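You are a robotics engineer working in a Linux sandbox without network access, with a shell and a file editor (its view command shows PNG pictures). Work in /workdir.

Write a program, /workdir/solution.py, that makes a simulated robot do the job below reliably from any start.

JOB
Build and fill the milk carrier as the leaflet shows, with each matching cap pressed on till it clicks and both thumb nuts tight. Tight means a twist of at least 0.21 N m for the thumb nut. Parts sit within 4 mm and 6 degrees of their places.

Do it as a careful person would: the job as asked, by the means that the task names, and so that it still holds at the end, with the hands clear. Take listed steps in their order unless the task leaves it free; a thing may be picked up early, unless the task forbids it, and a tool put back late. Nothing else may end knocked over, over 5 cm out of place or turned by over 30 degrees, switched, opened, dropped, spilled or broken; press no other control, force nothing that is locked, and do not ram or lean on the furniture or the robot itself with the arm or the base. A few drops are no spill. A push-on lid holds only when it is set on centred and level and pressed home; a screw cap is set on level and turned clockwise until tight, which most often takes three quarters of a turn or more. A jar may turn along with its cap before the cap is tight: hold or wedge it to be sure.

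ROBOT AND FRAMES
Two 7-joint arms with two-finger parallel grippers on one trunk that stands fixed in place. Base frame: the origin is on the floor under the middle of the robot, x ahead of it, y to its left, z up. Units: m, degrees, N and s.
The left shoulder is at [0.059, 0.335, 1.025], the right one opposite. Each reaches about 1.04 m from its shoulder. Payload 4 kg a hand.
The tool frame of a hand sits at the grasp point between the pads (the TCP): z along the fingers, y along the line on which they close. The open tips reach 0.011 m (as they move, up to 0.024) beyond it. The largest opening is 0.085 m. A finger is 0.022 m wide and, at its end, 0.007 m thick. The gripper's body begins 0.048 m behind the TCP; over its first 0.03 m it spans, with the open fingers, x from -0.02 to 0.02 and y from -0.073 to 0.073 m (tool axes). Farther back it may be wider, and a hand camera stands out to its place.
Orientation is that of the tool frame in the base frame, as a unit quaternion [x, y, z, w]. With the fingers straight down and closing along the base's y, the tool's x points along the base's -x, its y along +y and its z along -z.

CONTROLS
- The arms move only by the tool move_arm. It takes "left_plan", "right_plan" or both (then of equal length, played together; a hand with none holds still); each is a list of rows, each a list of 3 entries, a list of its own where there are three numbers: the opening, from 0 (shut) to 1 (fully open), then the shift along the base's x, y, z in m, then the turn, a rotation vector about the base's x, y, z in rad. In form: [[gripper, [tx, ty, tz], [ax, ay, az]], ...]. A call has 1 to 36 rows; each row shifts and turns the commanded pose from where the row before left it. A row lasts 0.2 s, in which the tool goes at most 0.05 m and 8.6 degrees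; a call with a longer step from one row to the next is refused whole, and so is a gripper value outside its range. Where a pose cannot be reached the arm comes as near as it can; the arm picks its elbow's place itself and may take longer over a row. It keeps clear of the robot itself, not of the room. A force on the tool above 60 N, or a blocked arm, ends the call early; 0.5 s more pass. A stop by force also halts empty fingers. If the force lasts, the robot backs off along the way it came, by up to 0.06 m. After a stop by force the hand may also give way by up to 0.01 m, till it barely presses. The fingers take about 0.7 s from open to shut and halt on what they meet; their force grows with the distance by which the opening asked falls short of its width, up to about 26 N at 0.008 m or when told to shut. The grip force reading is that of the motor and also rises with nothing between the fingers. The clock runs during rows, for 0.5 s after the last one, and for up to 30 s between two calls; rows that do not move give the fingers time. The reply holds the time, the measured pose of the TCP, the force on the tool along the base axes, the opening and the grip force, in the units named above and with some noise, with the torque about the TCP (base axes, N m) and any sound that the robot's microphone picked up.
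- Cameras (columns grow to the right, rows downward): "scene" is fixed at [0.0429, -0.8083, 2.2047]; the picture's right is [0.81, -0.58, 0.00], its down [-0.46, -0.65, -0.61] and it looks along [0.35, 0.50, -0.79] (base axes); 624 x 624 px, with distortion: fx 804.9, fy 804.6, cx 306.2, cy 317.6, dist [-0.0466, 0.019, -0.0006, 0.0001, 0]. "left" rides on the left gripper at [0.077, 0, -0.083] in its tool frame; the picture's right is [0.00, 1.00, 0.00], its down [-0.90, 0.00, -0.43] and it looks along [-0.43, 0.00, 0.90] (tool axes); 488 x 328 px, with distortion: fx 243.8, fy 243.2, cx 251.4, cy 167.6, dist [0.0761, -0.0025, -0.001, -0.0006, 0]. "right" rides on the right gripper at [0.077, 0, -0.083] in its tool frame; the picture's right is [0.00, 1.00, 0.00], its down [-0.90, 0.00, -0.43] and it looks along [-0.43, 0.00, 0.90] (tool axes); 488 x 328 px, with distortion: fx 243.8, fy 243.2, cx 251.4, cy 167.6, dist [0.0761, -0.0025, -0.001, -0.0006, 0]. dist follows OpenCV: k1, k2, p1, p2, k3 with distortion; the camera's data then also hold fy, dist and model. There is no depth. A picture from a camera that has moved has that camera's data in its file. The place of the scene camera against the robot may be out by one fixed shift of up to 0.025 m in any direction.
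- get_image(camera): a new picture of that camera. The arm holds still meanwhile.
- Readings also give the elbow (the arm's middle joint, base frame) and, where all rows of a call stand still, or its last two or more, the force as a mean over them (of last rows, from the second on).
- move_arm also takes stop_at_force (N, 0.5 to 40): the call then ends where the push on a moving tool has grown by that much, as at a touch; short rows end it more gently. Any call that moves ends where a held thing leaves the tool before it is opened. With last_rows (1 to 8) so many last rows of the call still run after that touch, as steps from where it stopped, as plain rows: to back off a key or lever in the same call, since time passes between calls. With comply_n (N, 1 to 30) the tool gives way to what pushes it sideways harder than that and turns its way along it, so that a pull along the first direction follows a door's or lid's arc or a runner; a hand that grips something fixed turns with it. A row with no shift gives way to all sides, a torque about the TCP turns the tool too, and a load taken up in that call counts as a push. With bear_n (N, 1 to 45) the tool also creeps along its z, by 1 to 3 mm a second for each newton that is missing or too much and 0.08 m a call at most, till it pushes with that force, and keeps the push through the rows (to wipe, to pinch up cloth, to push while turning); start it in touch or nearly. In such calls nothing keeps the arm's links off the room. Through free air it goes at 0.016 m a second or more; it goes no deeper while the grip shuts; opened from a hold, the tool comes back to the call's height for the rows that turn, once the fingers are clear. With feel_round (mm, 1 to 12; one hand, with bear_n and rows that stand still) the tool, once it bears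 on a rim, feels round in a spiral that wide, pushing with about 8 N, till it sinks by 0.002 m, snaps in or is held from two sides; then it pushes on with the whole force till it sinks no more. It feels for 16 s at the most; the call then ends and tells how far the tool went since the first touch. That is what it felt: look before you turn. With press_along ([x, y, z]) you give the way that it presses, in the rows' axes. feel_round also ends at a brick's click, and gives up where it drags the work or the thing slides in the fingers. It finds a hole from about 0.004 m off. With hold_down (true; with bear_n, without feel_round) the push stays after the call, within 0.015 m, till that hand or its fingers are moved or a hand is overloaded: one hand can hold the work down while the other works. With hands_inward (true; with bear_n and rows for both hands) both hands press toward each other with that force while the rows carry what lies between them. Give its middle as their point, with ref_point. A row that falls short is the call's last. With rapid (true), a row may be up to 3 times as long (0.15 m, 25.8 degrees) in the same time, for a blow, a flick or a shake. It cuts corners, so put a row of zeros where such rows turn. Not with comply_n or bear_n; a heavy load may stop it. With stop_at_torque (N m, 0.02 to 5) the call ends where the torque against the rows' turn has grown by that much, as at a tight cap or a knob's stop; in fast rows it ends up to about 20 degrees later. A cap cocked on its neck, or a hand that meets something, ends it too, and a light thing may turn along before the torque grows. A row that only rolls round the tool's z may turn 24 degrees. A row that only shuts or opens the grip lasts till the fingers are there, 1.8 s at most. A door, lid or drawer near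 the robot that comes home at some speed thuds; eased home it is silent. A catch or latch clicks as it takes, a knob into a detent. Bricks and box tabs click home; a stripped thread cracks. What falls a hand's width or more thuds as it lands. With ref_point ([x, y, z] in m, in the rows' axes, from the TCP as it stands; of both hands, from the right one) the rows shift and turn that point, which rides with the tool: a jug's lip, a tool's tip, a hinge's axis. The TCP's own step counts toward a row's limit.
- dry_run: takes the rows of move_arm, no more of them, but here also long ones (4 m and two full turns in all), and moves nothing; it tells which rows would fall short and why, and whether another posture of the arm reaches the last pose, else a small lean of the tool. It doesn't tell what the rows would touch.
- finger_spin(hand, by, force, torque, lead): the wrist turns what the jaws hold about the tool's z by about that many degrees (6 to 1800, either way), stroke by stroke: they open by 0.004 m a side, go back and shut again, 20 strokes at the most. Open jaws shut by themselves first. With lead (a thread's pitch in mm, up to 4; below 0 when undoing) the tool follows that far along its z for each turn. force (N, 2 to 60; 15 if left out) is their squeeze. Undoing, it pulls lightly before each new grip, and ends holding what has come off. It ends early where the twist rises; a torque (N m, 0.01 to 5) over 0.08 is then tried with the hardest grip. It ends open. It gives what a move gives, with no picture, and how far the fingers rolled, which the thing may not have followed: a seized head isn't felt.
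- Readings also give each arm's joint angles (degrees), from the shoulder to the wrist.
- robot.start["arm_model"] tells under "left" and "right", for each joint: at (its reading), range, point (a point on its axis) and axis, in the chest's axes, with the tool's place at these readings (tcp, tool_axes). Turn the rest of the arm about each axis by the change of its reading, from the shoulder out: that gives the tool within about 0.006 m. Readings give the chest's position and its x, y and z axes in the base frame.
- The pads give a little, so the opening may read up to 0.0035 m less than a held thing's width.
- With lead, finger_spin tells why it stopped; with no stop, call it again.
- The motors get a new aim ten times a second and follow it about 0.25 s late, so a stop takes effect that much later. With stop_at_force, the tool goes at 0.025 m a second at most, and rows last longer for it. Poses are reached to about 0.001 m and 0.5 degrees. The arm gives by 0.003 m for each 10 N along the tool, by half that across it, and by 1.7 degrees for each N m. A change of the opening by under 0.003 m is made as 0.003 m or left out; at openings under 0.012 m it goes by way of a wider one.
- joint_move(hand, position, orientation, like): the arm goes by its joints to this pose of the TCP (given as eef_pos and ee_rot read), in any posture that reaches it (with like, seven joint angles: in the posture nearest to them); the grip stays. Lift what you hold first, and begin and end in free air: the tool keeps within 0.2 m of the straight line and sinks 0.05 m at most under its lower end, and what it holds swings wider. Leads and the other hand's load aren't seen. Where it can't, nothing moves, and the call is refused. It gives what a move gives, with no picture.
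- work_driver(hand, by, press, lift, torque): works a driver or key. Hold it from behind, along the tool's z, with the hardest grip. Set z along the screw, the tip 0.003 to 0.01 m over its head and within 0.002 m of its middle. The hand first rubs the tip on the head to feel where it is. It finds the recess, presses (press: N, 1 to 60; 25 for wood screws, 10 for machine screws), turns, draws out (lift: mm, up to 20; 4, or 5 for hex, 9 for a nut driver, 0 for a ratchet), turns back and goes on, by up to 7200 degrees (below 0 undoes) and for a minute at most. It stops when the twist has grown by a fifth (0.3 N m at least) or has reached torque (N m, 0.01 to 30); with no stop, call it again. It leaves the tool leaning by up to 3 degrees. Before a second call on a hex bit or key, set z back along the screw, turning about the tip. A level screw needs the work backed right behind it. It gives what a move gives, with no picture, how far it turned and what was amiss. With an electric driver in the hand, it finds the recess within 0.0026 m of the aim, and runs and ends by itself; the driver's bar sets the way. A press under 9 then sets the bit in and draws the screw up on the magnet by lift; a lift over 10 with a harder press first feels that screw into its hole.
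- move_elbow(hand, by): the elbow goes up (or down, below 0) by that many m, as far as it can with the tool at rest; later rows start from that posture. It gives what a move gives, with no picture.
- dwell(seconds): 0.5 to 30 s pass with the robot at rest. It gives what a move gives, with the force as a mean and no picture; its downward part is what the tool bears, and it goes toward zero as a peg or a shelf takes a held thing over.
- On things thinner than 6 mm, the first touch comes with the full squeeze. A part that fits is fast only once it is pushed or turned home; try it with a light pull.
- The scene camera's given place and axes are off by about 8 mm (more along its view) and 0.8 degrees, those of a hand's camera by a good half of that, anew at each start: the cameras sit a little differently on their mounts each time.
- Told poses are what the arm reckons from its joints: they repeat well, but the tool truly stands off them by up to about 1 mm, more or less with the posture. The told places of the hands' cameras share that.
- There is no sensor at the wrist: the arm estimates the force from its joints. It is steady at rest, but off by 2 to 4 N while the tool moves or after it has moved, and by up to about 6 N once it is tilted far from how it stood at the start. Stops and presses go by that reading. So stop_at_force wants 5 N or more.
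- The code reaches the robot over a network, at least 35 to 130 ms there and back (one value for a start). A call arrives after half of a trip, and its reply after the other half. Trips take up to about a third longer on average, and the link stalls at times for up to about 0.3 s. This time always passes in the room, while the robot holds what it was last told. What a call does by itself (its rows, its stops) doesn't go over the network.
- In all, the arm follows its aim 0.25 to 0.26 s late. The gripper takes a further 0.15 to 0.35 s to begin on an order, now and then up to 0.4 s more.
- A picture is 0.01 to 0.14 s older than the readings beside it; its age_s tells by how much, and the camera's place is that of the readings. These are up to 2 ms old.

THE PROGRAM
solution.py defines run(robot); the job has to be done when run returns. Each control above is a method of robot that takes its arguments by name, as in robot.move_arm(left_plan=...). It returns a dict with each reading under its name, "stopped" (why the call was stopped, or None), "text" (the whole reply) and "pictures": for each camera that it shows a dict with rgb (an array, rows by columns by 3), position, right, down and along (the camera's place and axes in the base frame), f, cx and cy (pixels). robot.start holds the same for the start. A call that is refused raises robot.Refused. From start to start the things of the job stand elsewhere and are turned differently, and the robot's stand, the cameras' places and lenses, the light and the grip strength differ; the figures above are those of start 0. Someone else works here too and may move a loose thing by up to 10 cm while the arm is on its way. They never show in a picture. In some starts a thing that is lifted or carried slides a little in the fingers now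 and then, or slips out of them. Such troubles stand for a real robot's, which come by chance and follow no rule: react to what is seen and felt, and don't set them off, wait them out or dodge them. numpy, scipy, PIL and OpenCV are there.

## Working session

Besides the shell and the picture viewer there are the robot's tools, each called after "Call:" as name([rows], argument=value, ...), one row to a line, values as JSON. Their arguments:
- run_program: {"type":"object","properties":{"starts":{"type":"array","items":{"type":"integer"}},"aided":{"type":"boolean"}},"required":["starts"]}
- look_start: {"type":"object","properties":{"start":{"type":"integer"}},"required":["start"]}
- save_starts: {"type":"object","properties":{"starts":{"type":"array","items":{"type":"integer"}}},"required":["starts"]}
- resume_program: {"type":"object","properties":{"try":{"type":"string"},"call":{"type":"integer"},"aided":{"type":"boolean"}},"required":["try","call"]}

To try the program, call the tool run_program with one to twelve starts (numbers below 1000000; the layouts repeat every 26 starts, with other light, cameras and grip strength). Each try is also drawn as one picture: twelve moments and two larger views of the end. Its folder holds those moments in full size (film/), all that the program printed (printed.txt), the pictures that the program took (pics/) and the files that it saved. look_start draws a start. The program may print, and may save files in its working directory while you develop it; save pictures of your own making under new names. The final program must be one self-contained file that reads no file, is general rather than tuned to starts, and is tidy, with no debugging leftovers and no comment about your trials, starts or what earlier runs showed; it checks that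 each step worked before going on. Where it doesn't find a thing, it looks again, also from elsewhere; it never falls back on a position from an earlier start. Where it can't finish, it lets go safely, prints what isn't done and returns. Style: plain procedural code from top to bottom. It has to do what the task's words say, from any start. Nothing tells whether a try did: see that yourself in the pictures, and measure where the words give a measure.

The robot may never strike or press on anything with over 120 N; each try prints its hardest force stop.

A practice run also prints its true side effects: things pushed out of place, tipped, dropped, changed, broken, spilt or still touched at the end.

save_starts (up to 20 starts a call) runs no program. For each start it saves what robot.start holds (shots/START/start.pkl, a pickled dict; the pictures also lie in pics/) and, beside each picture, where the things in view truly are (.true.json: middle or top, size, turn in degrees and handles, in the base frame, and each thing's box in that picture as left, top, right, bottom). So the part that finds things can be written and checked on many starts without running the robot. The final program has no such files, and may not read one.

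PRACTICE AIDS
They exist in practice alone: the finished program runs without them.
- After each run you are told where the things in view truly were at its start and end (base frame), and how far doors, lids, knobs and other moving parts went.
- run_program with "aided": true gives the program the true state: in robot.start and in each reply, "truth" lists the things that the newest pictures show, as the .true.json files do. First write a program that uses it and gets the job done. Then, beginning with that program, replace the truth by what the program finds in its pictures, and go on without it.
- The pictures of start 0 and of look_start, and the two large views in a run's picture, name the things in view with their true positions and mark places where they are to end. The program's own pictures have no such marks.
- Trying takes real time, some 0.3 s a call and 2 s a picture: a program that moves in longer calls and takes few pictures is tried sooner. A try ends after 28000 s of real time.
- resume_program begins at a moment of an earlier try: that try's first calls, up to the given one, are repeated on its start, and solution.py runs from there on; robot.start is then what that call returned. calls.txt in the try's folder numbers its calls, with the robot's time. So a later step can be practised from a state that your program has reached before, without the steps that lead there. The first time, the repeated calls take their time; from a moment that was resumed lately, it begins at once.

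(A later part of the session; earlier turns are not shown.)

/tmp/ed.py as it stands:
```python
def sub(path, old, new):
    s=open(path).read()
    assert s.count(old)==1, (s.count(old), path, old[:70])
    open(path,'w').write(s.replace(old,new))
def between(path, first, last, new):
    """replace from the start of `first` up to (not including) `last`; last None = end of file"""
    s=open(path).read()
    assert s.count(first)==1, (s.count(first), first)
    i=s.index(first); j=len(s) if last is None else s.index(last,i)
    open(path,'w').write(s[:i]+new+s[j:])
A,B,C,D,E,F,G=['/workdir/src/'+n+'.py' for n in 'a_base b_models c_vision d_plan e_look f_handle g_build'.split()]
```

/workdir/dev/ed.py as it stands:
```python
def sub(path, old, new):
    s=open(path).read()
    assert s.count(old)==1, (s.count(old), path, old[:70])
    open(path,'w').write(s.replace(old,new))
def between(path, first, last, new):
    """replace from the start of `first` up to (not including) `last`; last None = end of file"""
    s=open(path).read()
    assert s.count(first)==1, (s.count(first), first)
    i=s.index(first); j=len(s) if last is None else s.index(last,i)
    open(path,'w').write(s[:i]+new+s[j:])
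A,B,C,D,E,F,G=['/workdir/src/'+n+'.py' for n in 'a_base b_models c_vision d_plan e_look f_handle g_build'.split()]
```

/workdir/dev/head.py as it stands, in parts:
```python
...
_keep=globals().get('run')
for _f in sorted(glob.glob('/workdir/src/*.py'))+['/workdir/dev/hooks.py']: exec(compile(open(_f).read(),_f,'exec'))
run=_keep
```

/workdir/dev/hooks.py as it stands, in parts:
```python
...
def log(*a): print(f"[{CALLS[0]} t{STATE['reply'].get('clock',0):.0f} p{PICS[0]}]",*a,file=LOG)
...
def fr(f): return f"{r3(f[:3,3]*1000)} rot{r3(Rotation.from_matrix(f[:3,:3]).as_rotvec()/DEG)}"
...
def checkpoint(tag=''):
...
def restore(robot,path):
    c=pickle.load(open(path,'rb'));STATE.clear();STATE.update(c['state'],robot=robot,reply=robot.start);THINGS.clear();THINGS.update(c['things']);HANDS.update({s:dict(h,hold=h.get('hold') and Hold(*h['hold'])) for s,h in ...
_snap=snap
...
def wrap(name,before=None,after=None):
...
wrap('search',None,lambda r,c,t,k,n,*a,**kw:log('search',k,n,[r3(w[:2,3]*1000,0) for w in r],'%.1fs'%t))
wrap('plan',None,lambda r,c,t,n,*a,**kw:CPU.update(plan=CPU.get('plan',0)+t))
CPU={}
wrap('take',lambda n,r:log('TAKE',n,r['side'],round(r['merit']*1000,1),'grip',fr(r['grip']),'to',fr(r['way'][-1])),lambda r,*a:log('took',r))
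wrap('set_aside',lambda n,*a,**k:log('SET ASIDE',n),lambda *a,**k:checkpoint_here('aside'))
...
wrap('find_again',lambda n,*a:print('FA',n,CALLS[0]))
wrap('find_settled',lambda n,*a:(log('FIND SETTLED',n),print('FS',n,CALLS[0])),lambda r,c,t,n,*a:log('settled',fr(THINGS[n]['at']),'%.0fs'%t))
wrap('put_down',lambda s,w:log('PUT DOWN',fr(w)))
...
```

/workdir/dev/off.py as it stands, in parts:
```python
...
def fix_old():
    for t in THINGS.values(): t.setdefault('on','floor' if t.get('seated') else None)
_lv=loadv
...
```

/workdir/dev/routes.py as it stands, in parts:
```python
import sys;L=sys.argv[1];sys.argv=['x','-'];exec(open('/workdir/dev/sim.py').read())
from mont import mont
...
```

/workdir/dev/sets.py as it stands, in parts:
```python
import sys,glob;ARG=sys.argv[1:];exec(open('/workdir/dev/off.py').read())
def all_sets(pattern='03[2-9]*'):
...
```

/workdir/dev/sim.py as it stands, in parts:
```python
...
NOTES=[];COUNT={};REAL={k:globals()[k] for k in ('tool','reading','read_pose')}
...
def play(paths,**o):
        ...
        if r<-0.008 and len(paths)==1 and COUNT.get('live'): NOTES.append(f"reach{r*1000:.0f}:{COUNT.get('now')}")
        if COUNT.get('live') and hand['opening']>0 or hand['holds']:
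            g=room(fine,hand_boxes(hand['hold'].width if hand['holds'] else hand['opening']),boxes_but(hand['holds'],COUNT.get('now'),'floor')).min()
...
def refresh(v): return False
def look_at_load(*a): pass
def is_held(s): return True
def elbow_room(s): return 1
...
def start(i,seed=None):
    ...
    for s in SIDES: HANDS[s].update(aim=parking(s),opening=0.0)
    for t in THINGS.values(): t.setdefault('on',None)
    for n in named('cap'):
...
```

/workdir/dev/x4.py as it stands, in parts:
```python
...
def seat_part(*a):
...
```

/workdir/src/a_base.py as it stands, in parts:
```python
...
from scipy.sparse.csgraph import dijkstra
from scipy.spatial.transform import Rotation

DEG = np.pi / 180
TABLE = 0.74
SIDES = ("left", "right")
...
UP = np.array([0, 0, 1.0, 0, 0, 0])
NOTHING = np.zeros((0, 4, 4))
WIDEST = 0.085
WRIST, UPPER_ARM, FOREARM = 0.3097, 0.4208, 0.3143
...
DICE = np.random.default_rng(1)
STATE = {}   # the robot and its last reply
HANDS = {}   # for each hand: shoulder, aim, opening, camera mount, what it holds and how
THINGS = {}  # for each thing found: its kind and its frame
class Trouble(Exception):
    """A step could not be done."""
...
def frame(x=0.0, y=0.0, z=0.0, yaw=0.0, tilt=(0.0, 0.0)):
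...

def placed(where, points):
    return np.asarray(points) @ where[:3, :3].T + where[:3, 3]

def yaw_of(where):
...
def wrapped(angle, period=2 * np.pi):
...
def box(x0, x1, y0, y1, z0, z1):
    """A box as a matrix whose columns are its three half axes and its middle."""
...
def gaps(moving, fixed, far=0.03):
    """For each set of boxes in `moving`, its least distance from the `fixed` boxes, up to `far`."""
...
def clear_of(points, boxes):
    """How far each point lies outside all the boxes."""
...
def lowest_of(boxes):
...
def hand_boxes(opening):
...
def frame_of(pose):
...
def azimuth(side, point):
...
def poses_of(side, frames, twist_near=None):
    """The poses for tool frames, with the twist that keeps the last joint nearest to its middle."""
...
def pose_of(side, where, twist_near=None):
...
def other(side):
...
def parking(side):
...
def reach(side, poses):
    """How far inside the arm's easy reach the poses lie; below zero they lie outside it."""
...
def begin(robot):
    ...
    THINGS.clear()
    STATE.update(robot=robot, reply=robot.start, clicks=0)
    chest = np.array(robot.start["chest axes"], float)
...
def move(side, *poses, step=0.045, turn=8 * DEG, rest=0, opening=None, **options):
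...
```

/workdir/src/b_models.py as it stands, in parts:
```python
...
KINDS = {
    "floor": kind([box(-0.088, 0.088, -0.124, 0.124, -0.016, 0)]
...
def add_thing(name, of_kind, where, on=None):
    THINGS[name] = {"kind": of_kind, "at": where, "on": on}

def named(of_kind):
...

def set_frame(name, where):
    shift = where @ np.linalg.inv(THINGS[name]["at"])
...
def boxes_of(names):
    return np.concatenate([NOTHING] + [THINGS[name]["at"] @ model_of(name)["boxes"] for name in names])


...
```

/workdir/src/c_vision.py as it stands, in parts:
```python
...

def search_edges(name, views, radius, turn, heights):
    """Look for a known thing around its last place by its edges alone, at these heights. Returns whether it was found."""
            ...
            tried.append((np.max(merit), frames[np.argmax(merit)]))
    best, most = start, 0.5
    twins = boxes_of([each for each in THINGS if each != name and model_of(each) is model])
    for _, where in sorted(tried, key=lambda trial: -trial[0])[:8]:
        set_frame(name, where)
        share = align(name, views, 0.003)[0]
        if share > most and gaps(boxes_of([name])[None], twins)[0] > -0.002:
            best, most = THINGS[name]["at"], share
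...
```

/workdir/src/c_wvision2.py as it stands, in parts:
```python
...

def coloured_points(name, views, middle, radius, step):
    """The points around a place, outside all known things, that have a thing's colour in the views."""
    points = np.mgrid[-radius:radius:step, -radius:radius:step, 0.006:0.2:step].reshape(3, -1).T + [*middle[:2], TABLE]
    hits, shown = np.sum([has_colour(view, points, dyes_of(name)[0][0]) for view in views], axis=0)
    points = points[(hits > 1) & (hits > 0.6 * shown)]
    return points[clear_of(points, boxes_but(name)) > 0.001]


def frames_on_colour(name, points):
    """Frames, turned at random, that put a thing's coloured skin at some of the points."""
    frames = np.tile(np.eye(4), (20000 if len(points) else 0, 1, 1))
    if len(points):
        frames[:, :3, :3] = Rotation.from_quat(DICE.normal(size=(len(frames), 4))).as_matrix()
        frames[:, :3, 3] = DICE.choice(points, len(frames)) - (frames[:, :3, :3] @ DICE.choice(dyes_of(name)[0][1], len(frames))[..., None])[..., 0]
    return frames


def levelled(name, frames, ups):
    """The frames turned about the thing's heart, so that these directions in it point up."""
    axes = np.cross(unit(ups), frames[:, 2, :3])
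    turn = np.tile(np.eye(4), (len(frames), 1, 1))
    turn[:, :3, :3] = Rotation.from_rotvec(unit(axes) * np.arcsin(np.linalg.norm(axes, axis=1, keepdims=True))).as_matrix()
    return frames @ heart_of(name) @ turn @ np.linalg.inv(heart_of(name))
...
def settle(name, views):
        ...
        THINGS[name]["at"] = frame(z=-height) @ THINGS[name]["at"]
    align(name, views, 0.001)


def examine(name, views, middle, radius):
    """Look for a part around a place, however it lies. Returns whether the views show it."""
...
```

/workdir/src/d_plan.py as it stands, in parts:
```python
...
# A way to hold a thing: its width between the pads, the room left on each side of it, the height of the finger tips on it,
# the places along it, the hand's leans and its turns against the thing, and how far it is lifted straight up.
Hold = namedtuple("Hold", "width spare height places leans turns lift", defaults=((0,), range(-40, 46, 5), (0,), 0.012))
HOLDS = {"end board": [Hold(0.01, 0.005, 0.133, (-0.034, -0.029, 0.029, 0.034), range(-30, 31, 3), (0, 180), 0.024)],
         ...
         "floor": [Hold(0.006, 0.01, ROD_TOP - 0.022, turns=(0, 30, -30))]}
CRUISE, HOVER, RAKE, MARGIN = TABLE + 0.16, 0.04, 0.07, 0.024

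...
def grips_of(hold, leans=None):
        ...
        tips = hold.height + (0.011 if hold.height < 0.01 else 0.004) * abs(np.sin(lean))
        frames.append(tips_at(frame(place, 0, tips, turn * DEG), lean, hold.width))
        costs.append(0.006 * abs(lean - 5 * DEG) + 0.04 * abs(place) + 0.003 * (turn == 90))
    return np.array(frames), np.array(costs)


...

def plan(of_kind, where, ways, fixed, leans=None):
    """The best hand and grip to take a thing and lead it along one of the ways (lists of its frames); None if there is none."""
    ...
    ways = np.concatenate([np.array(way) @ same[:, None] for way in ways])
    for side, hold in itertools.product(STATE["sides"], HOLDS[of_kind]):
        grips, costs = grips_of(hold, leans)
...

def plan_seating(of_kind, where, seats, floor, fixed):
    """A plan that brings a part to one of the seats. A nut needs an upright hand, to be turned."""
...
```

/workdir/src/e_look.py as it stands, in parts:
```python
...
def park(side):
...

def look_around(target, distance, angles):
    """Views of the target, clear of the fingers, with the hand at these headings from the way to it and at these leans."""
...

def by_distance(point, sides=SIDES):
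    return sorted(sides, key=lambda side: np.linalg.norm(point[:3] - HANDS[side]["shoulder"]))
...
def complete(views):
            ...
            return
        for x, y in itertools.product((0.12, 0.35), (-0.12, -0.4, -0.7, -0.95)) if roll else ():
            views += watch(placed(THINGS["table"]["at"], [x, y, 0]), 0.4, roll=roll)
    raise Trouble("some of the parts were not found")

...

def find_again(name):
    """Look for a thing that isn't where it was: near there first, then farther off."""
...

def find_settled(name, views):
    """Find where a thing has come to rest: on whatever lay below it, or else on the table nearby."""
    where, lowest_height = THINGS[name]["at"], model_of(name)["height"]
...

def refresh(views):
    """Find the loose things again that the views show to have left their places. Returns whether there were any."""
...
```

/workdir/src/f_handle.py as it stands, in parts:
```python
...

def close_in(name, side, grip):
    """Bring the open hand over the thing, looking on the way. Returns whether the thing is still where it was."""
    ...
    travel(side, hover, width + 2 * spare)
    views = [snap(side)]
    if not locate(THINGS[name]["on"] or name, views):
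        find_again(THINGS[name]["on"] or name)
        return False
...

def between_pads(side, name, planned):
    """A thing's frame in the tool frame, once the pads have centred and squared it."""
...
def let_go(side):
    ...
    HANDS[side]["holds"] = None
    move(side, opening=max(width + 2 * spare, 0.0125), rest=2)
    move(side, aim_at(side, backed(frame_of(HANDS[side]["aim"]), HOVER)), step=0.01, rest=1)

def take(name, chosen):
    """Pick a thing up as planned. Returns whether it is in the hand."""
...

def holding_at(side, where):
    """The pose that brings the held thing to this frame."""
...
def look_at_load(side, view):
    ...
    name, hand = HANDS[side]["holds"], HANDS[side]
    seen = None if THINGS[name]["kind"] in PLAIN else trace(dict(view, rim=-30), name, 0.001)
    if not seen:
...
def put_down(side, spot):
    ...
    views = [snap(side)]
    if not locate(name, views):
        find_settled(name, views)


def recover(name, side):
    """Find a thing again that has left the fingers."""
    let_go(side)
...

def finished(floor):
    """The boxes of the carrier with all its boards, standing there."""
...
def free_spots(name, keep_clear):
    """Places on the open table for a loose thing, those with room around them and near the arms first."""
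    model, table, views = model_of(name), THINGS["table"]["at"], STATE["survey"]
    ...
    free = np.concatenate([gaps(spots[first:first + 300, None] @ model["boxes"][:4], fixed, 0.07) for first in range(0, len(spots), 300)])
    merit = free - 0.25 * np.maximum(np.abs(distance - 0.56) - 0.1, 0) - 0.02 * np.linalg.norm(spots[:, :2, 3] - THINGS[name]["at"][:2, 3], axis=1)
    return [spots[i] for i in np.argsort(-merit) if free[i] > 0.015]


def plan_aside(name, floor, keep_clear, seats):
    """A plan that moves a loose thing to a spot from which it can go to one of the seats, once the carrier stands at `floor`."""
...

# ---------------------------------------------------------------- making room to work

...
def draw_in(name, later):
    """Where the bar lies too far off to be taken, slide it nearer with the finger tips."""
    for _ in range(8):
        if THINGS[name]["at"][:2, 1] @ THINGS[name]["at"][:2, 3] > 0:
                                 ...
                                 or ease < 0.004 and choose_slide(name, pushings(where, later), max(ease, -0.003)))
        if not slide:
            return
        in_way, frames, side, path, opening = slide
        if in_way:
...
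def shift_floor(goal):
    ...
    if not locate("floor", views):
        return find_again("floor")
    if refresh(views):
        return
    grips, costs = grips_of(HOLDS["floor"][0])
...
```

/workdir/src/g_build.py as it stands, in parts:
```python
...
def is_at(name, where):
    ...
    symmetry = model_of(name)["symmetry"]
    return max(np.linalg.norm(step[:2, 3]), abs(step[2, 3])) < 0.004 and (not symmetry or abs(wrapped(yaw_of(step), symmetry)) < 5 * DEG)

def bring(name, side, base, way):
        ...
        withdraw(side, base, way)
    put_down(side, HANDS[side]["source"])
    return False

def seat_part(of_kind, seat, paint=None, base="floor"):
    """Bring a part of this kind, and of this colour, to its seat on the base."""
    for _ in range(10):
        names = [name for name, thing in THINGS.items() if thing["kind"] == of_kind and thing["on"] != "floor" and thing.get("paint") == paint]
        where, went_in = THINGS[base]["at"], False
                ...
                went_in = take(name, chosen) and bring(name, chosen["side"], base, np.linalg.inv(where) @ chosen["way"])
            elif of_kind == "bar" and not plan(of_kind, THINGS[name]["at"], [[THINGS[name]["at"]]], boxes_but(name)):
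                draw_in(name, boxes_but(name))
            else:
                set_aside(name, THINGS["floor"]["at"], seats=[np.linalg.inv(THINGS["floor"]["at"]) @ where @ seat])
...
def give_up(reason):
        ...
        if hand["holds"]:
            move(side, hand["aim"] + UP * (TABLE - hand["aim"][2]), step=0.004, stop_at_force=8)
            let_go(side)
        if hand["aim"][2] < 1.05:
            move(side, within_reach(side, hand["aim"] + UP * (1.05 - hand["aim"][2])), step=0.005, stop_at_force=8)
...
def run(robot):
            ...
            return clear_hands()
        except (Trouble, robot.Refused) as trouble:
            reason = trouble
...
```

```bash
cd /workdir; python3 - <<'E'
exec(open('/workdir/dev/ed.py').read());H='/workdir/src/c_wvision2.py'
# ---- base / models
sub(A,'def placed(where, points):','''def random_frames(places):
    result = np.tile(np.eye(4), (len(places), 1, 1))
    result[:, :3, :3], result[:, :3, 3] = Rotation.from_quat(DICE.normal(size=(len(places), 4))).as_matrix(), places
    return result


def placed(where, points):''')
sub(A,'reply=robot.start, clicks=0)','reply=robot.start, clicks=0, misses=0)')
sub(B,'THINGS[name] = {"kind": of_kind, "at": where, "on": on}','THINGS[name] = {"kind": of_kind, "at": where, "on": on, "doubts": 0}')
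sub(B,'def set_frame(','''def is_astray(name):
    """Whether a part is neither in the rack or the carrier nor upright on the table."""
    where = THINGS[name]["at"]
    return not THINGS[name]["on"] and (where[2, 2] < 0.998 or where[2, 3] > model_of(name)["height"] + 0.003)


def set_frame(''')
between(H,'def frames_on_colour(','def levelled(','''def frames_on_colour(name, points):
    """Frames, turned at random, that put a thing's coloured skin at some of the points."""
    if not len(points):
        return NOTHING
    frames = random_frames(DICE.choice(points, 20000))
    frames[:, :3, 3:] -= frames[:, :3, :3] @ DICE.choice(dyes_of(name)[0][1], len(frames))[..., None]
    return frames


''')
between(H,'def coloured_points(','def frames_on_colour(','''def coloured_points(name, views, middle, radius, step):
    """The points over the table around a place, outside all known things, that have a thing's colour in the views."""
    points = np.mgrid[-radius:radius:step, -radius:radius:step, 0.006:0.22:step].reshape(3, -1).T + [*middle[:2], TABLE]
    points = points[(placed(np.linalg.inv(THINGS["table"]["at"]), points)[:, :2] * [1, -1]).min(1) > -0.01]
    hits, shown = np.sum([has_colour(view, points, dyes_of(name)[0][0]) for view in views], axis=0)
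    points = points[(hits > 1) & (hits > 0.6 * shown)]
    return points[clear_of(points, boxes_but(name)) > 0.001]


def coloured_patches(name, views, middle):
    """Up to three places on the table at which the views show a thing's colour on something unknown, the nearest ones first."""
    points = coloured_points(name, [with_depths(view, boxes_but(name)) for view in views], middle, 0.7, 0.008)
    points, places = points[points[:, 2] < TABLE + 0.05], []
    counts = cKDTree(points).query_ball_point(points, 0.016, return_length=True)
    merit = np.minimum(counts, 12) / (0.3 + np.linalg.norm(points - middle, axis=1))
    for point in points[np.argsort(-merit)]:
        if len(places) < 3 and all(np.linalg.norm(point - place) > 0.09 for place in places):
            places.append(point)
    return places


''')
sub(A,'from scipy.spatial.transform','from scipy.spatial import cKDTree\nfrom scipy.spatial.transform')
sub(H,'''    align(name, views, 0.001)


def examine''','''    if THINGS[name]["kind"] == "bar" and THINGS[name]["at"][2, 2] < 0:
        THINGS[name]["at"] = THINGS[name]["at"] @ frame(z=0.016, tilt=(np.pi, 0))
    align(name, views, 0.001)


def examine''')

# ---- planning
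sub(D,'''# the places along it, the hand's leans and its turns against the thing, and how far it is lifted straight up.
Hold = namedtuple("Hold", "width spare height places leans turns lift", defaults=((0,), range(-40, 46, 5), (0,), 0.012))''',
'''# the places along it, the hand's leans and its turns against the thing, how far it is lifted straight up,
# the frame on the thing in which all this is measured, and how awkward the hold is.
Hold = namedtuple("Hold", "width spare height places leans turns lift face cost", defaults=((0,), range(-40, 46, 5), (0,), 0.012, np.eye(4), 0.0))''')
sub(D,'CRUISE, HOVER, RAKE, MARGIN =','''# The parts by which a thing that has fallen over can be pinched, and along which of its axes.
PINCHES = {of_kind: [(KINDS[of_kind]["boxes"][0], axis) for axis in "yz"] for of_kind in PLAIN}
PINCHES.update({"end board": [(box(-0.04, 0.04, -0.005, 0.005, 0.079, 0.16), "y"), (box(-0.083, 0.083, -0.005, 0.011, 0, 0.071), "y"),
                              (box(-0.063, 0.063, 0.005, 0.011, 0, 0.071), "z")]
                + [(box(x - 0.0115, x + 0.0115, -0.005, 0.005, -0.026, 0), "x") for x in (-0.04, 0.04)],
                "block": [(box(-0.0265, 0.0265, -0.013, 0.013, 0, 0.098), axis) for axis in "yx"],
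                "bottle": [(box(-0.009, 0.009, -0.027, 0.027, 0.02, 0.09), "y")],
                "cap": [(box(-0.009, 0.009, -0.02, 0.02, 0, 0.016), "y"), (box(-0.02, 0.02, -0.009, 0.009, 0, 0.016), "z")],
                "nut": [(box(-0.009, 0.009, -0.014, 0.014, 0.006, 0.016), "y"), (box(-0.014, 0.014, -0.007, 0.007, 0, 0.016), "z")]})
CRUISE, HOVER, RAKE, MARGIN =''')
sub(D,'frames.append(tips_at(frame(place, 0, tips, turn * DEG), lean, hold.width))','frames.append(tips_at(hold.face @ frame(place, 0, tips, turn * DEG), lean, hold.width))')
sub(D,'''0.003 * (turn == 90))
    return np.array(frames), np.array(costs)
''','''0.003 * (turn == 90) + hold.cost)
    return np.array(frames), np.array(costs) + DICE.normal(size=len(costs)) * 0.001 * min(STATE["misses"], 3)


def odd_holds(of_kind):
    """Holds from all sides and at several depths on the parts by which a thing can be pinched."""
    holds, leans, heart = [], np.arange(-45, 46, 15), KINDS[of_kind]["boxes"][:, :3, 3].mean(0)
    for (part, axis), quarter in itertools.product(PINCHES[of_kind], range(4)):
        face = {"x": frame(yaw=90 * DEG), "y": frame(), "z": frame(tilt=(90 * DEG, 0))}[axis] @ frame(tilt=(0, quarter * 90 * DEG))
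        long, half, high = np.abs(face[:3, :3].T @ part[:3, :3]).sum(1)
        face[:3, 3] = part[:3, 3] - high * face[:3, 2]
        depths = [depth for depth in (0.024, 0.012, 2 * high - 0.002, 2 * high - 0.0035) if depth <= min(0.024, 2 * high + 0.007)]
        places = np.linspace(0.006 - long, long - 0.006, 2 * int(np.ceil(long / 0.022)) + 1) if long > 0.016 else [0]
        for depth, place, turn in itertools.product(depths, places, (0, 180)):
            cost = 0.002 + 0.04 * np.linalg.norm(part[:3, 3] - heart) + 0.00003 / min(depth, 2 * high)
            hold = Hold(2 * half, min(0.004, WIDEST / 2 - half), 2 * high - depth, [place], leans[np.abs(leans) < (20 if depth < 0.011 else 50)], [turn], 0.02, face, cost)
            clear = gaps(grips_of(hold)[0][:, None] @ hand_boxes(hold.width + 0.004), KINDS[of_kind]["boxes"]) > 0.0012
            holds += [hold._replace(leans=hold.leans[clear])] * int(clear.any())
    return holds
''')
sub(D,'def plan(of_kind, where, ways, fixed, leans=None):','def plan(of_kind, where, ways, fixed, leans=None, holds=None):')
sub(D,'itertools.product(STATE["sides"], HOLDS[of_kind]):','itertools.product(STATE["sides"], holds or HOLDS[of_kind]):')
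sub(D,'def plan_seating(','''def grasps(of_kind, where, fixed, holds, sides):
    """The grips by which these hands can take a thing there or leave it there, best first; with no place given, all of them."""
    found = []
    for side, hold in itertools.product(sides, holds):
        grips, costs = grips_of(hold)
        grips = turns_of(of_kind)[:, None] @ grips
        ease = np.zeros(grips.shape[:2]) if where is None else rate(side, hold, np.array([where, frame(z=hold.lift) @ where]) @ grips[:, :, None], 0, fixed)
        found += [{"merit": ease[i, j] - costs[j], "side": side, "hold": hold, "grip": grips[i, j]} for i, j in np.argwhere(np.isfinite(ease))]
    return sorted(found, key=lambda grasp: -grasp["merit"])


def swept_by(grasp):
    """The boxes that a hand fills as it comes wide open to a thing in the other hand, shuts on it and leaves it, in the thing's frame."""
    shut, wide = hand_boxes(grasp["hold"].width), hand_boxes(opened_for(grasp["hold"]))
    return grasp["grip"] @ np.concatenate([shut, wide, frame(z=-HOVER / 2) @ wide, frame(z=-HOVER) @ wide])


def opened_for(hold):
    return min(hold.width + 0.02, WIDEST)


def meeting_place(giver, taker, start, fixed):
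    """A frame for a thing, low over the table and not far from its start, at which both hands can hold it; None if there is none."""
    frames = random_frames(DICE.uniform([0.4, -0.5, TABLE + 0.05], [0.85, 0.5, TABLE + 0.32], (40000, 3)))
    wrists = {grasp["side"]: backed(frames @ grasp["grip"], WRIST)[:, :3, 3] for grasp in (giver, taker)}
    frames = frames[((wrists["left"] - wrists["right"])[:, 1] > 0.28) & (np.minimum(*wrists.values()) > [0.25, -9, TABLE + 0.06]).all(1)]
    for grasp, distance in itertools.product((giver, taker), (0, HOVER)):
        frames = frames[reach(grasp["side"], poses_of(grasp["side"], backed(frames @ grasp["grip"], distance))) > 0.025] if len(frames) else frames
    if len(frames):
        ways = [np.linalg.norm((poses_of(grasp["side"], frames @ grasp["grip"]) - first) * [1, 1, 1, 0.15, 0.15, 0.15], axis=1)
                for grasp, first in ((giver, pose_of(giver["side"], start @ giver["grip"])), (taker, parking(taker["side"])))]
        frames = frames[np.argsort(hazard(frames[:, :3, 3], frames[:, 2, 3] - TABLE) + 10 * ways[0] + 3 * ways[1])]
    boxes = np.concatenate([swept_by(giver), swept_by(taker)])
    return next((where for where in frames[:300] if gaps((where @ boxes)[None], fixed)[0] > 0.025), None)


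def plan_passes(giver, start, stages, fixed):
    """Grips, one from each stage, by which a held thing is passed from hand to hand, each with the frame at which the hands meet; None if there are none."""
    if not stages:
        return []
    takers = [taker for taker in stages[0] if taker["side"] != giver["side"]]
    takers = [takers[i] for i in sorted(DICE.permutation(len(takers))[:600])]
    takers = (taker for taker in takers if gaps(swept_by(taker)[None], swept_by(giver), 0.003)[0] > 0.0025)
    for taker in itertools.islice(takers, 0, 12, 4):
        meeting = meeting_place(giver, taker, start, fixed)
        rest = None if meeting is None else plan_passes(taker, meeting, stages[1:], fixed)
        if rest is not None:
            return [dict(taker, meeting=meeting), *rest]
    return None


def plan_seating(''')

# ---- looking
between(E,'def look_around(','def by_distance(','''def look_around(target, distance):
    """Views of the target from five sides, clear of the fingers."""
    side = by_distance(target, STATE["sides"])[0]
    return [view for heading, lean in np.array([(0, 14), (90, -17), (0, 43), (-90, -17), (0, -15)]) * DEG
            for view in watch(target, distance, azimuth(side, target) + heading, lean=lean, above=12 * DEG)]


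def look_over_table(roll):
    return [view for y, x in itertools.product((-0.12, -0.4, -0.7, -0.95), (0.12, 0.35))
            for view in watch(placed(THINGS["table"]["at"], [x, y, 0]), 0.4, roll=roll)]


''')
sub(E,'''        for x, y in itertools.product((0.12, 0.35), (-0.12, -0.4, -0.7, -0.95)) if roll else ():
            views += watch(placed(THINGS["table"]["at"], [x, y, 0]), 0.4, roll=roll)
''','''        views += look_over_table(roll) if roll else []
''')
between(E,'def find_again(','def refresh(','''def look_for(name, middle, radius):
    """Look at a place from all sides for a part that may lie any way, and at what it may have pushed. Returns whether it is there."""
    of_kind = THINGS[name]["kind"]
    STATE["ceiling"] = CRUISE + 0.06 * (of_kind == "end board")
    views = look_around(middle, 0.24 if of_kind in ("cap", "nut") else 0.3)
    STATE["ceiling"] = CRUISE
    if len(views) < 2 or not examine(name, views, middle, radius):
        return False
    for each in neighbours(name, 0.02):
        locate(THINGS[each]["on"] or each, views)
    return True


def neighbours(name, distance):
    """The parts near a thing that are not yet in the carrier."""
    return [each for each, thing in THINGS.items() if each != name and thing["kind"] in SEATS and thing["on"] != "floor"
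            and gaps(boxes_of([name])[None], boxes_of([each]), distance)[0] < distance]


def middle_of(name):
    return (THINGS[name]["at"] @ heart_of(name))[:3, 3]


def places_to_look(name):
    """Where a lost part may be, and how far around: below its last place, then wherever its colour shows on the table."""
    below, views = (middle_of(name) + [*middle_of(name)[:2], TABLE]) / 2, []
    yield below, 0.16
    for roll in (0, 60 * DEG):
        views += look_over_table(roll)
        for place in coloured_patches(name, views, below):
            yield place, 0.1


def find_fallen(name):
    """Find a part however it lies. If it is off the middle of the views, it is looked at once more."""
    THINGS[name]["doubts"] += 1
    for middle, radius in places_to_look(name):
        if look_for(name, middle, radius) and (np.linalg.norm(middle_of(name) - middle) < 0.07 or look_for(name, middle_of(name), 0.08)):
            return
    raise Trouble(f"the {THINGS[name]['kind']} was not found again")


def find_again(name):
    """Look for a thing that isn't where it was. A loose one that stood upright has most likely been moved a little."""
    middle, views, thing = np.array([*THINGS[name]["at"][:2, 3], TABLE]), [], THINGS[name]
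    if name in ("floor", "rack"):
        for rolls, radius, turn in (((0,), 0.03, 15), ((60, -60), 0.12, 35)):
            views = [view for roll in rolls for view in watch(middle, 0.42, roll=roll * DEG)]
            if search_edges(name, views, radius, turn * DEG):
                return
        raise Trouble(f"the {name} was not found again")
    for roll in (0, 60) if thing["kind"] in LOOSE and not thing["doubts"] and not is_astray(name) else ():
        views += watch(middle, 0.31, roll=roll * DEG)
        if search_colours(name, views, 0.15):
            THINGS[name]["doubts"] = 1
            return
    find_fallen(name)


''')
between(C,'def search_edges(','    best, most = start, 0.5','''def search_edges(name, views, radius, turn):
    """Look for a known thing around its last place by its edges alone. Returns whether it was found."""
    start, tried = THINGS[name]["at"], []
    grid = np.mgrid[-radius:radius:0.002, -radius:radius:0.002].reshape(2, -1).T
    grid = np.array([frame(x, y) for x, y in grid if np.hypot(x, y) < radius])
    traces = trace_all(views, name, 0.001)
    few = slice(None, None, 1 + sum(len(seen["points"]) for seen in traces) // 240)
    weights = [np.ones(len(seen["points"][few])) for seen in traces]
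    for yaw in np.arange(-turn, turn, 0.003 / model_of(name)["radius"]):
        frames = grid @ start @ frame(yaw=yaw)
        merit = sum(edge_match(seen["view"], frames, seen["points"][few], seen["normal"][few], weight) * weight.sum() for seen, weight in zip(traces, weights))
        tried.append((np.max(merit), frames[np.argmax(merit)]))
''')
sub(C,'''    twins = boxes_of([each for each in THINGS if each != name and model_of(each) is model])
''','')
sub(C,'if share > most and gaps(boxes_of([name])[None], twins)[0] > -0.002:','if share > most:')

# ---- handling
between(F,'def close_in(','def between_pads(','''def opening_for(name, side, grip):
    """The opening with which to come down over a thing: as wide as its neighbours let it be, in case it leans."""
    width, spare = HANDS[side]["hold"][:2]
    poses = poses_of(side, [backed(THINGS[name]["at"] @ grip, distance) for distance in (0, HOVER / 2, HOVER)])
    openings = np.minimum(width + 2 * spare + np.array([0.012, 0.008, 0.004]), WIDEST)
    return next((opening for opening in openings if room(poses, hand_boxes(opening), boxes_but(name, "table")).min() > 0.004), width + 2 * spare)


def close_in(name, side, grip):
    """Bring the open hand over the thing, looking on the way. Returns whether the thing is still where it was."""
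    before, opening, whole = THINGS[name]["at"], opening_for(name, side, grip), THINGS[name]["on"] or name
    hover = pose_of(side, backed(before @ grip, HOVER))
    rise = CRUISE + 0.01 - lowest(hover, hand_boxes(opening))[0]
    if rise > 0.02:
        travel(side, within_reach(side, hover + rise * UP), opening)
        if refresh([snap(side)]):
            return False
    travel(side, hover, opening)
    views = [snap(side)]
    if not locate(whole, views, (0.003,) if is_astray(name) else (0.003, 0.012)) and THINGS[whole]["doubts"] < 2:
        find_again(whole)
        return False
    shift, turn = apart(before, THINGS[name]["at"])
    return shift < 0.006 and turn < 6 * DEG and not refresh(views)


''')
sub(F,'opening=max(width + 2 * spare, 0.0125), rest=2)','opening=max(width + 2 * spare, 0.0125, HANDS[side]["opening"]), rest=2)')
between(F,'def take(','def holding_at(','''def close_on(side, at):
    """Bring the open hand to this tool frame and shut it. Returns whether it holds something as wide as it should; if not, it draws back."""
    stopped = move(side, aim_at(side, backed(at, 0.8 * HOVER)), aim_at(side, at), step=0.005, rest=1, stop_at_force=8)
    if not stopped:
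        move(side, opening=0.0, rest=2)
    if stopped or not is_held(side):
        STATE["misses"] += 1
        let_go(side)
        return False
    return True


def take(name, chosen):
    """Pick a thing up as planned. Returns whether it is in the hand."""
    side, grip = chosen["side"], chosen["grip"]
    HANDS[side]["hold"] = chosen["hold"]
    if not close_in(name, side, grip):
        return False
    if not close_on(side, THINGS[name]["at"] @ grip):
        find_fallen(name)
        return False
    HANDS[side].update(holds=name, grip=between_pads(side, name, grip), source=THINGS[name]["at"])
    THINGS[name].update(on=None, doubts=0)
    STATE["misses"] = 0
    move(side, HANDS[side]["aim"] + chosen["hold"].lift * UP, step=0.005, stop_at_force=20)
    check_held(side)
    return True


def hand_over(name, taker):
    """Pass the held thing to the other hand. Returns whether that has it; if not, the thing is put down."""
    side, giver = taker["side"], other(taker["side"])
    HANDS[side]["hold"] = taker["hold"]
    travel(giver, holding_at(giver, taker["meeting"]))
    for _ in range(2):
        look_at_load(giver, snap(giver))
        go(side, pose_of(side, backed(THINGS[name]["at"] @ taker["grip"], HOVER)), opened_for(taker["hold"]))
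        check_held(giver)
        if close_on(side, THINGS[name]["at"] @ taker["grip"]):
            HANDS[side].update(holds=name, grip=between_pads(side, name, taker["grip"]), source=None)
            let_go(giver)
            check_held(side)
            return True
    check_held(giver)
    put_back(giver)
    return False


''')
sub(F,'''    seen = None if THINGS[name]["kind"] in PLAIN else''','''    seen = None if THINGS[name]["kind"] in PLAIN or side not in STATE["sides"] else''')
between(F,'''    views = [snap(side)]
    if not locate(name, views):
        find_settled''','def finished(','''    if not locate(name, [snap(side)]):
        find_fallen(name)


def ease_off(side):
    """Lower the held thing until it rests on something, and let it go."""
    move(side, HANDS[side]["aim"] + UP * (TABLE - HANDS[side]["aim"][2]), step=0.004, stop_at_force=8)
    let_go(side)


def put_back(side):
    """Put the held thing down where it was taken, or straight below if it came from the other hand."""
    name = HANDS[side]["holds"]
    if HANDS[side]["source"] is not None:
        return put_down(side, HANDS[side]["source"])
    park(other(side))
    ease_off(side)
    find_fallen(name)


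def recover(name, side):
    """Find a thing again that has left the fingers."""
    let_go(side)
    find_fallen(name)


''')
sub(F,'"""Places on the open table for a loose thing, those with room around them and near the arms first."""','"""Places on the open table for a part: first those with room around them, near the arms and away from the table\'s edge."""')
sub(F,'''    merit = free - 0.25 * np.maximum(np.abs(distance - 0.56) - 0.1, 0) - 0.02 * np.linalg.norm(spots[:, :2, 3] - THINGS[name]["at"][:2, 3], axis=1)
''','''    merit = free - 0.25 * np.maximum(np.abs(distance - 0.56) - 0.1, 0) - 0.05 * np.linalg.norm(spots[:, :2, 3] - THINGS[name]["at"][:2, 3], axis=1)
    merit -= 0.7 * np.maximum(0.12 - (np.linalg.inv(table) @ spots)[:, 0, 3], 0)
''')
between(F,'def plan_aside(','# ---------------------------------------------------------------- making room','''def good_spots(name, floor, keep_clear, seats):
    """Free spots from which a part can go to one of the seats, once the carrier stands at `floor`."""
    of_kind, others = THINGS[name]["kind"], boxes_but(name, "floor")
    later = np.concatenate([surroundings(floor), others[gaps(others[:, None], keep_clear) > 0.012]]) if of_kind in LOOSE else boxes_but(name)
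    spots = free_spots(name, np.concatenate([finished(floor), keep_clear]))
    for spot in spots[:40:2] + spots[40::1 + len(spots) // 100]:
        onward = plan_seating(of_kind, spot, seats or SEATS[of_kind], floor, later)
        if onward and onward["merit"] > 0.01:
            yield spot


def ways_to_take(name, fixed):
    of_kind = THINGS[name]["kind"]
    return grasps(of_kind, THINGS[name]["at"], fixed, HOLDS[of_kind] + (odd_holds(of_kind) if is_astray(name) else []), STATE["sides"])


def plan_aside(name, spots):
    """Grips, one for each hand in turn, by which a part comes to stand on one of the spots, and that spot; no grips if there is no way."""
    of_kind, where, fixed = THINGS[name]["kind"], THINGS[name]["at"], boxes_but(name)
    firsts = ways_to_take(name, fixed)
    holds, tried = list({id(first["hold"]): first["hold"] for first in firsts}.values())[:24], []
    for spot in itertools.islice(spots, 0 if not firsts else 12 if is_astray(name) else None):
        tried.append(spot)
        chosen = plan(of_kind, where, [[frame(z=0.035) @ spot, spot]], fixed, holds=holds)
        if chosen:
            return [chosen], spot
    for count, spot in itertools.product((0, 1), tried[::4]):
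        stages = [grasps(of_kind, None, fixed, odd_holds(of_kind), SIDES) for _ in range(count)] + [grasps(of_kind, spot, fixed, HOLDS[of_kind], SIDES)]
        for first in firsts[:6] + firsts[6::1 + len(firsts) // 8]:
            passes = plan_passes(first, where, stages, fixed)
            if passes:
                return [first, *passes], spot
    return [], None


def set_aside(name, floor, keep_clear=NOTHING, seats=None, depth=0):
    """Stand a part upright on a better spot. If its neighbours are in the hand's way, they are moved first."""
    for _ in range(6):
        chain, spot = plan_aside(name, good_spots(name, floor, keep_clear, seats))
        try:
            if chain and take(name, chain[0]) and all(hand_over(name, taker) for taker in chain[1:]):
                return put_down(chain[-1]["side"], spot)
        except Dropped as dropped:
            recover(*dropped.args)
        if not chain:
            near = [each for each in neighbours(name, 0.08) if not THINGS[each]["on"] or is_astray(name)]
            if not near or depth > 1:
                break
            freeing = [each for each in near if ways_to_take(name, boxes_but(name, each))]
            tallest = max(freeing or near, key=lambda each: np.ptp(model_of(each)["edges"][:, 2]) - apart(THINGS[name]["at"], THINGS[each]["at"])[0])
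            set_aside(tallest, floor, keep_clear, depth=depth + 1)
    raise Trouble(f"the {THINGS[name]['kind']} could not be moved to a better place")


''')
sub(F,'''slide it nearer with the finger tips."""
    for _ in range(8):''','''slide it nearer with the finger tips. Returns whether anything was moved."""
    for count in range(8):''')
sub(F,'''        if not slide:
            return
''','''        if not slide:
            return count > 0
''')
sub(F,'''        if not locate(name, views):
            find_again(name)


def is_workable''','''        if not locate(name, views):
            find_again(name)
    return True


def is_workable''')

# ---- building
sub(G,'''        find_again("floor")
        return False
    if base''','''        search_edges("floor", views, 0.12, 35 * DEG)
        return False
    if base''')
sub(G,'''    return max(np.linalg.norm(step[:2, 3]), abs(step[2, 3])) < 0.004 and (not symmetry or abs(wrapped(yaw_of(step), symmetry)) < 5 * DEG)''',
'''    turn = max(np.arccos(min(step[2, 2], 1)), abs(wrapped(yaw_of(step), symmetry)) if symmetry else 0)
    return max(np.linalg.norm(step[:2, 3]), abs(step[2, 3])) < 0.004 and turn < 5.5 * DEG''')
sub(G,'                find_settled(name, views)\n','                look_for(name, middle_of(name), 0.12)\n')
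sub(G,'''    put_down(side, HANDS[side]["source"])
    return False''','''    STATE["misses"] += 1
    put_back(side)
    if not locate("floor", watch(THINGS["floor"]["at"][:3, 3], 0.36)):
        find_again("floor")
    return False''')
sub(G,'    for _ in range(10):\n        names','    for _ in range(12):\n        names')
sub(G,'for name in names]\n        chosen, name','for name in list(filter(is_astray, names)) or names]\n        chosen, name')
sub(G,'''            elif of_kind == "bar" and not plan(of_kind, THINGS[name]["at"], [[THINGS[name]["at"]]], boxes_but(name)):
                draw_in(name, boxes_but(name))
            else:''','''            elif of_kind != "bar" or is_astray(name) or ways_to_take(name, boxes_but(name)) or not draw_in(name, boxes_but(name)):''')
sub(G,'''                put_down(side, HANDS[side]["source"])
            park''','''                put_back(side)
            park''')
sub(G,'''            move(side, hand["aim"] + UP * (TABLE - hand["aim"][2]), step=0.004, stop_at_force=8)
            let_go(side)
''','''            ease_off(side)
''')
sub(G,'except (Trouble, robot.Refused) as trouble:','except Exception as trouble:')
E
cat /tmp/fdall.txt
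```

```text
(no output)
```

```bash
cd /workdir; python3 - <<'E'
exec(open('/workdir/dev/ed.py').read());K='/workdir/dev/hooks.py'
sub(K,"'to',fr(r['way'][-1]))","'to',fr(r['way'][-1]) if 'way' in r else 'pass')")
sub(K,"""wrap('find_settled',lambda n,*a:(log('FIND SETTLED',n),print('FS',n,CALLS[0])),lambda r,c,t,n,*a:log('settled',fr(THINGS[n]['at']),'%.0fs'%t))""",
"""MERIT=[0]
wrap('likeliest',None,lambda r,*a:MERIT.__setitem__(0,r[1]))
def _lf(r,c,t,n,m,rad):
    log('LOOKED',n,r,'merit %.2f'%MERIT[0],fr(THINGS[n]['at']),'views',c+1,PICS[0],'%.0fs'%t);pickle.dump((n,c+1,PICS[0],m,None),open(f'set{c+1}.pkl','wb'))
    at=THINGS[n]['at'];print('LF',n,CALLS[0],'%.2f'%MERIT[0],f"tilt{np.degrees(np.arccos(np.clip(at[2,2],-1,1))):.0f} z{(lowest_of(boxes_of([n]))-TABLE)*1000:.0f}" if r else 'none')
wrap('look_for',lambda *a:PICS[0],_lf)
wrap('hand_over',lambda n,t:log('HAND OVER',n,t['side'],'at',fr(t['meeting']),'grip',fr(t['grip'])),lambda r,c,t,n,*a:(log('handed',r),print('HO',r,CALLS[0])))
wrap('plan_aside',None,lambda r,c,t,n,*a:log('plan aside',n,[g['side'] for g in r[0]],'%.0fs'%t))
wrap('close_on',None,lambda r,*a:r or print('MISS',CALLS[0]))
def crashlog(name):
    f=globals()[name]
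    def g(*a):
        try: return f(*a)
        except Trouble: raise
        except Exception as e:
            if type(e).__name__!='Enough': print('CRASH',CALLS[0],repr(e)[:90]);open('trace.txt','a').write(traceback.format_exc());checkpoint('crash')
            raise
    globals()[name]=g
for _n in ('survey','make_room','build','clear_hands','complete'): crashlog(_n)""")
sub(K,"CALLS[0]=c['calls'];PICS[0]=c['pics']","CALLS[0]=c['calls'];PICS[0]=c['pics'];STATE.setdefault('misses',0);[t.setdefault('doubts',0) for t in THINGS.values()]")
sub(K,"CPU.update(plan=CPU.get('plan',0)+t))","CPU.update(plan=CPU.get('plan',0)+t))\nSTATE.setdefault('misses',0)")
sub('/workdir/dev/off.py',"t.setdefault('on','floor' if t.get('seated') else None)","t.setdefault('on','floor' if t.get('seated') else None);t.setdefault('doubts',0)")
S='/workdir/dev/sim.py'
sub(S,"t.setdefault('on',None)","t.setdefault('on',None);t.setdefault('doubts',0)\n    STATE['misses']=0")
sub(S,"def look_at_load(*a): pass","def look_at_load(*a): pass\ndef find_fallen(n): NOTES.append('FF')")
sub(S,"        if COUNT.get('live') and hand['opening']>0 or hand['holds']:","        if len(paths)==1 and COUNT.get('live'):\n            o=HANDS[other(side)];g=room(fine,hand_boxes(hand['hold'].width if hand['holds'] else hand['opening']),frame_of(o['aim'])@hand_boxes(o['hold'].width if o['holds'] else o['opening'])).min()\n            if g<0.001 and hand['opening']>0: NOTES.append(f'hands{g*1000:.0f}')\n        if COUNT.get('live') and hand['opening']>0 or hand['holds']:")
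E
cat > dev/sim3.py <<'E'
# odd poses in the kinematic sim: python3 dev/sim3.py first step count [kinds]
import sys;A3=sys.argv[1:];sys.argv=['x','-'];exec(open('/workdir/dev/sim.py').read())
import copy
ORDER=['end board','long divider','side board','short divider','block','bottle','cap','bar','nut']
def fast_forward(kind,rng):
    g=working_place();set_frame('floor',g)
    for n in loose_things():
        if gaps(boxes_of([n])[None],finished(g))[0]<0.005: THINGS[n]['at']=free_spots(n,finished(g))[0]
    for step in steps():
        k,seat=step[:2];paint=step[2] if len(step)>2 else None;base=step[3] if len(step)>3 else 'floor'
        names=[n for n in named(k) if THINGS[n]['on']!='floor' and THINGS[n].get('paint')==paint]
        if k==kind and (rng.random()<0.5 or sum(THINGS[n]['on']!='floor' for n in named(k))==1): return names[0],step
        THINGS[names[0]].update(at=THINGS[base]['at']@seat,on='floor')
def drop(name,rng):
    k=THINGS[name]['kind'];a=THINGS[name]['at'][:2,3];b=THINGS['floor']['at'][:2,3];T=np.linalg.inv(THINGS['table']['at'])
    tilts={'cap':[(180,0)],'nut':[(180,0),(180,0),(38,0)],'block':[(90,0),(90,0),(0,90)],'bottle':[(90,0)],'bar':[(90,0)]}.get(k,[(90,0),(-90,0)])
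    tilt=np.array(tilts[rng.integers(len(tilts))])*DEG;yaw0=yaw_of(THINGS[name]['at'])
    for j in range(3000):
        p=a+(b-a)*rng.random()+rng.normal(size=2)*(0.03+j*0.00003);yaw=yaw0+rng.normal()*0.5 if k not in LOOSE or k=='bar' else rng.uniform(0,6.28)
        F=frame(*p,0,yaw,tilt)@np.linalg.inv(heart_of(name))
        for h,sup in ((TABLE,None),(TABLE+0.016,'floor'),(TABLE+0.018,'rack')):
            F[2,3]+=h-lowest_of(F@model_of(name)['boxes'])
            if sup and clear_of(np.array([[*p,h-0.005]]),boxes_of([sup])[:1])[0]>-0.004: continue
            if gaps((frame(z=0.001)@F@model_of(name)['boxes'])[None],boxes_but(name))[0]>0.0005 and placed(T,[*p,0])[0]>0.04:
                THINGS[name].update(at=F,on=None,doubts=1);return f"{r3(tilt/DEG,0)} {sup}"
r3=lambda x,n=1:np.round(np.asarray(x,float),n).tolist()
wrap('hand_over',lambda n,t:NOTES.append(f"HO{t['side'][0]}z{(t['meeting'][2,3]-TABLE)*100:.0f}"))
for j in ([int(a) for a in A3[0].split(',') if a] if ',' in A3[0] else range(int(A3[0]),int(A3[2]),int(A3[1]))):
    rng=np.random.default_rng(j);kind=ORDER[j%9];i=(j*7+j//9)%26;start(i);name,step=fast_forward(kind,rng);how=drop(name,rng);NOTES.clear();t=time.process_time();res='ok'
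    try: seat_part(*step)
    except Trouble as e:
        res=f'TROUBLE {e} {[f.name for f in traceback.extract_tb(sys.exc_info()[2])][-3:]}';pickle.dump((THINGS,name),open(f'/tmp/simfail{j}.pkl','wb'))
    print(j,'L',i,name,how,res,f"{time.process_time()-t:.0f}s",' '.join(dict.fromkeys(NOTES)),flush=True)
E
sleep 120; cat /tmp/fdall.txt
```

```text
(no output)
```

```bash
cd /workdir; while pgrep -f dev/fd.py >/dev/null; do sleep 3; done; sleep 2; cat /tmp/fdall.txt
```

```text
7 nut 1 True [(40200, (0.128))] 23s tilt 39 38 err [-2, -2, 3] low 0
15 bottle 3 True [(40200, (0.185))] 36s tilt 0 0 err [0, 0, 0] low 0
26 bottle 1 True [(40200, (0.152))] 35s tilt 0 0 err [0, -1, 0] low 0
27 bar 1 False [(5160, (0.061))] 27s tilt 0 0 err [-5, 0, 92] low 91.8
30 bottle 1 True [(40200, (0.176))] 31s tilt 0 0 err [0, 0, 0] low 0
5 nut 1 False [(40200, (0.021))] 34s tilt 0 38 err [-20, 77, 796] low 57.7
25 nut 1 False [(40200, (0.024))] 23s tilt 0 None err None low 121.7
0 short divider 2 True [(11564, (0.303))] 24s tilt 47 47 err [1, 1, 1] low 0
3 side board 1 True [(37784, (0.367))] 29s tilt 90 90 err [-1, 0, -1] low 18
6 end board 1 True [(54042, (0.283))] 37s tilt 90 90 err [-5, -1, -1] low 17.5
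9 long divider True [(70712, (0.244))] 33s tilt 0 0 err [-0, 1, -1] low 18
13 short divider 2 True [(4620, (0.272))] 28s tilt 21 22 err [0, -1, -0] low 17.6
17 long divider True [(58924, (0.233))] 29s tilt 0 0 err [-1, 0, -0] low 19
21 short divider 2 True [(26588, (0.302))] 31s tilt 96 96 err [1, -0, 1] low -0
24 end board 1 True [(262496, (0.23))] 75s tilt 0 0 err [1, -0, -1] low 17.9
28 side board 2 True [(32216, (0.294))] 32s tilt 0 0 err [-1, 1, -1] low 18.1
90 long divider True [(8356, (0.238))] 20s tilt 43 None err None low 10.2
91 end board 1 True [(148296, (0.17))] 47s tilt 8 None err None low 16.6
92 side board 1 True [(23104, (0.325))] 22s tilt 78 None err None low -0
96 bottle 2 True [(40200, (0.117))] 38s tilt 90 None err None low 0
98 cap 2 True [(40200, (0.178))] 20s tilt 180 None err None low 0
4 nut 2 True [(40200, (0.17))] 27s tilt 180 None err None low 0
10 nut 2 True [(40200, (0.242))] 25s tilt 180 180 err [0, 1, 0] low 0
22 cap 3 True [(40200, (0.165))] 25s tilt 0 None err None low 0
29 cap 1 True [(40200, (0.191))] 24s tilt 0 None err None low 0
12 bar 1 True [(6080, (0.422))] 22s tilt 0 0 err [0, 0, -0] low 0
```

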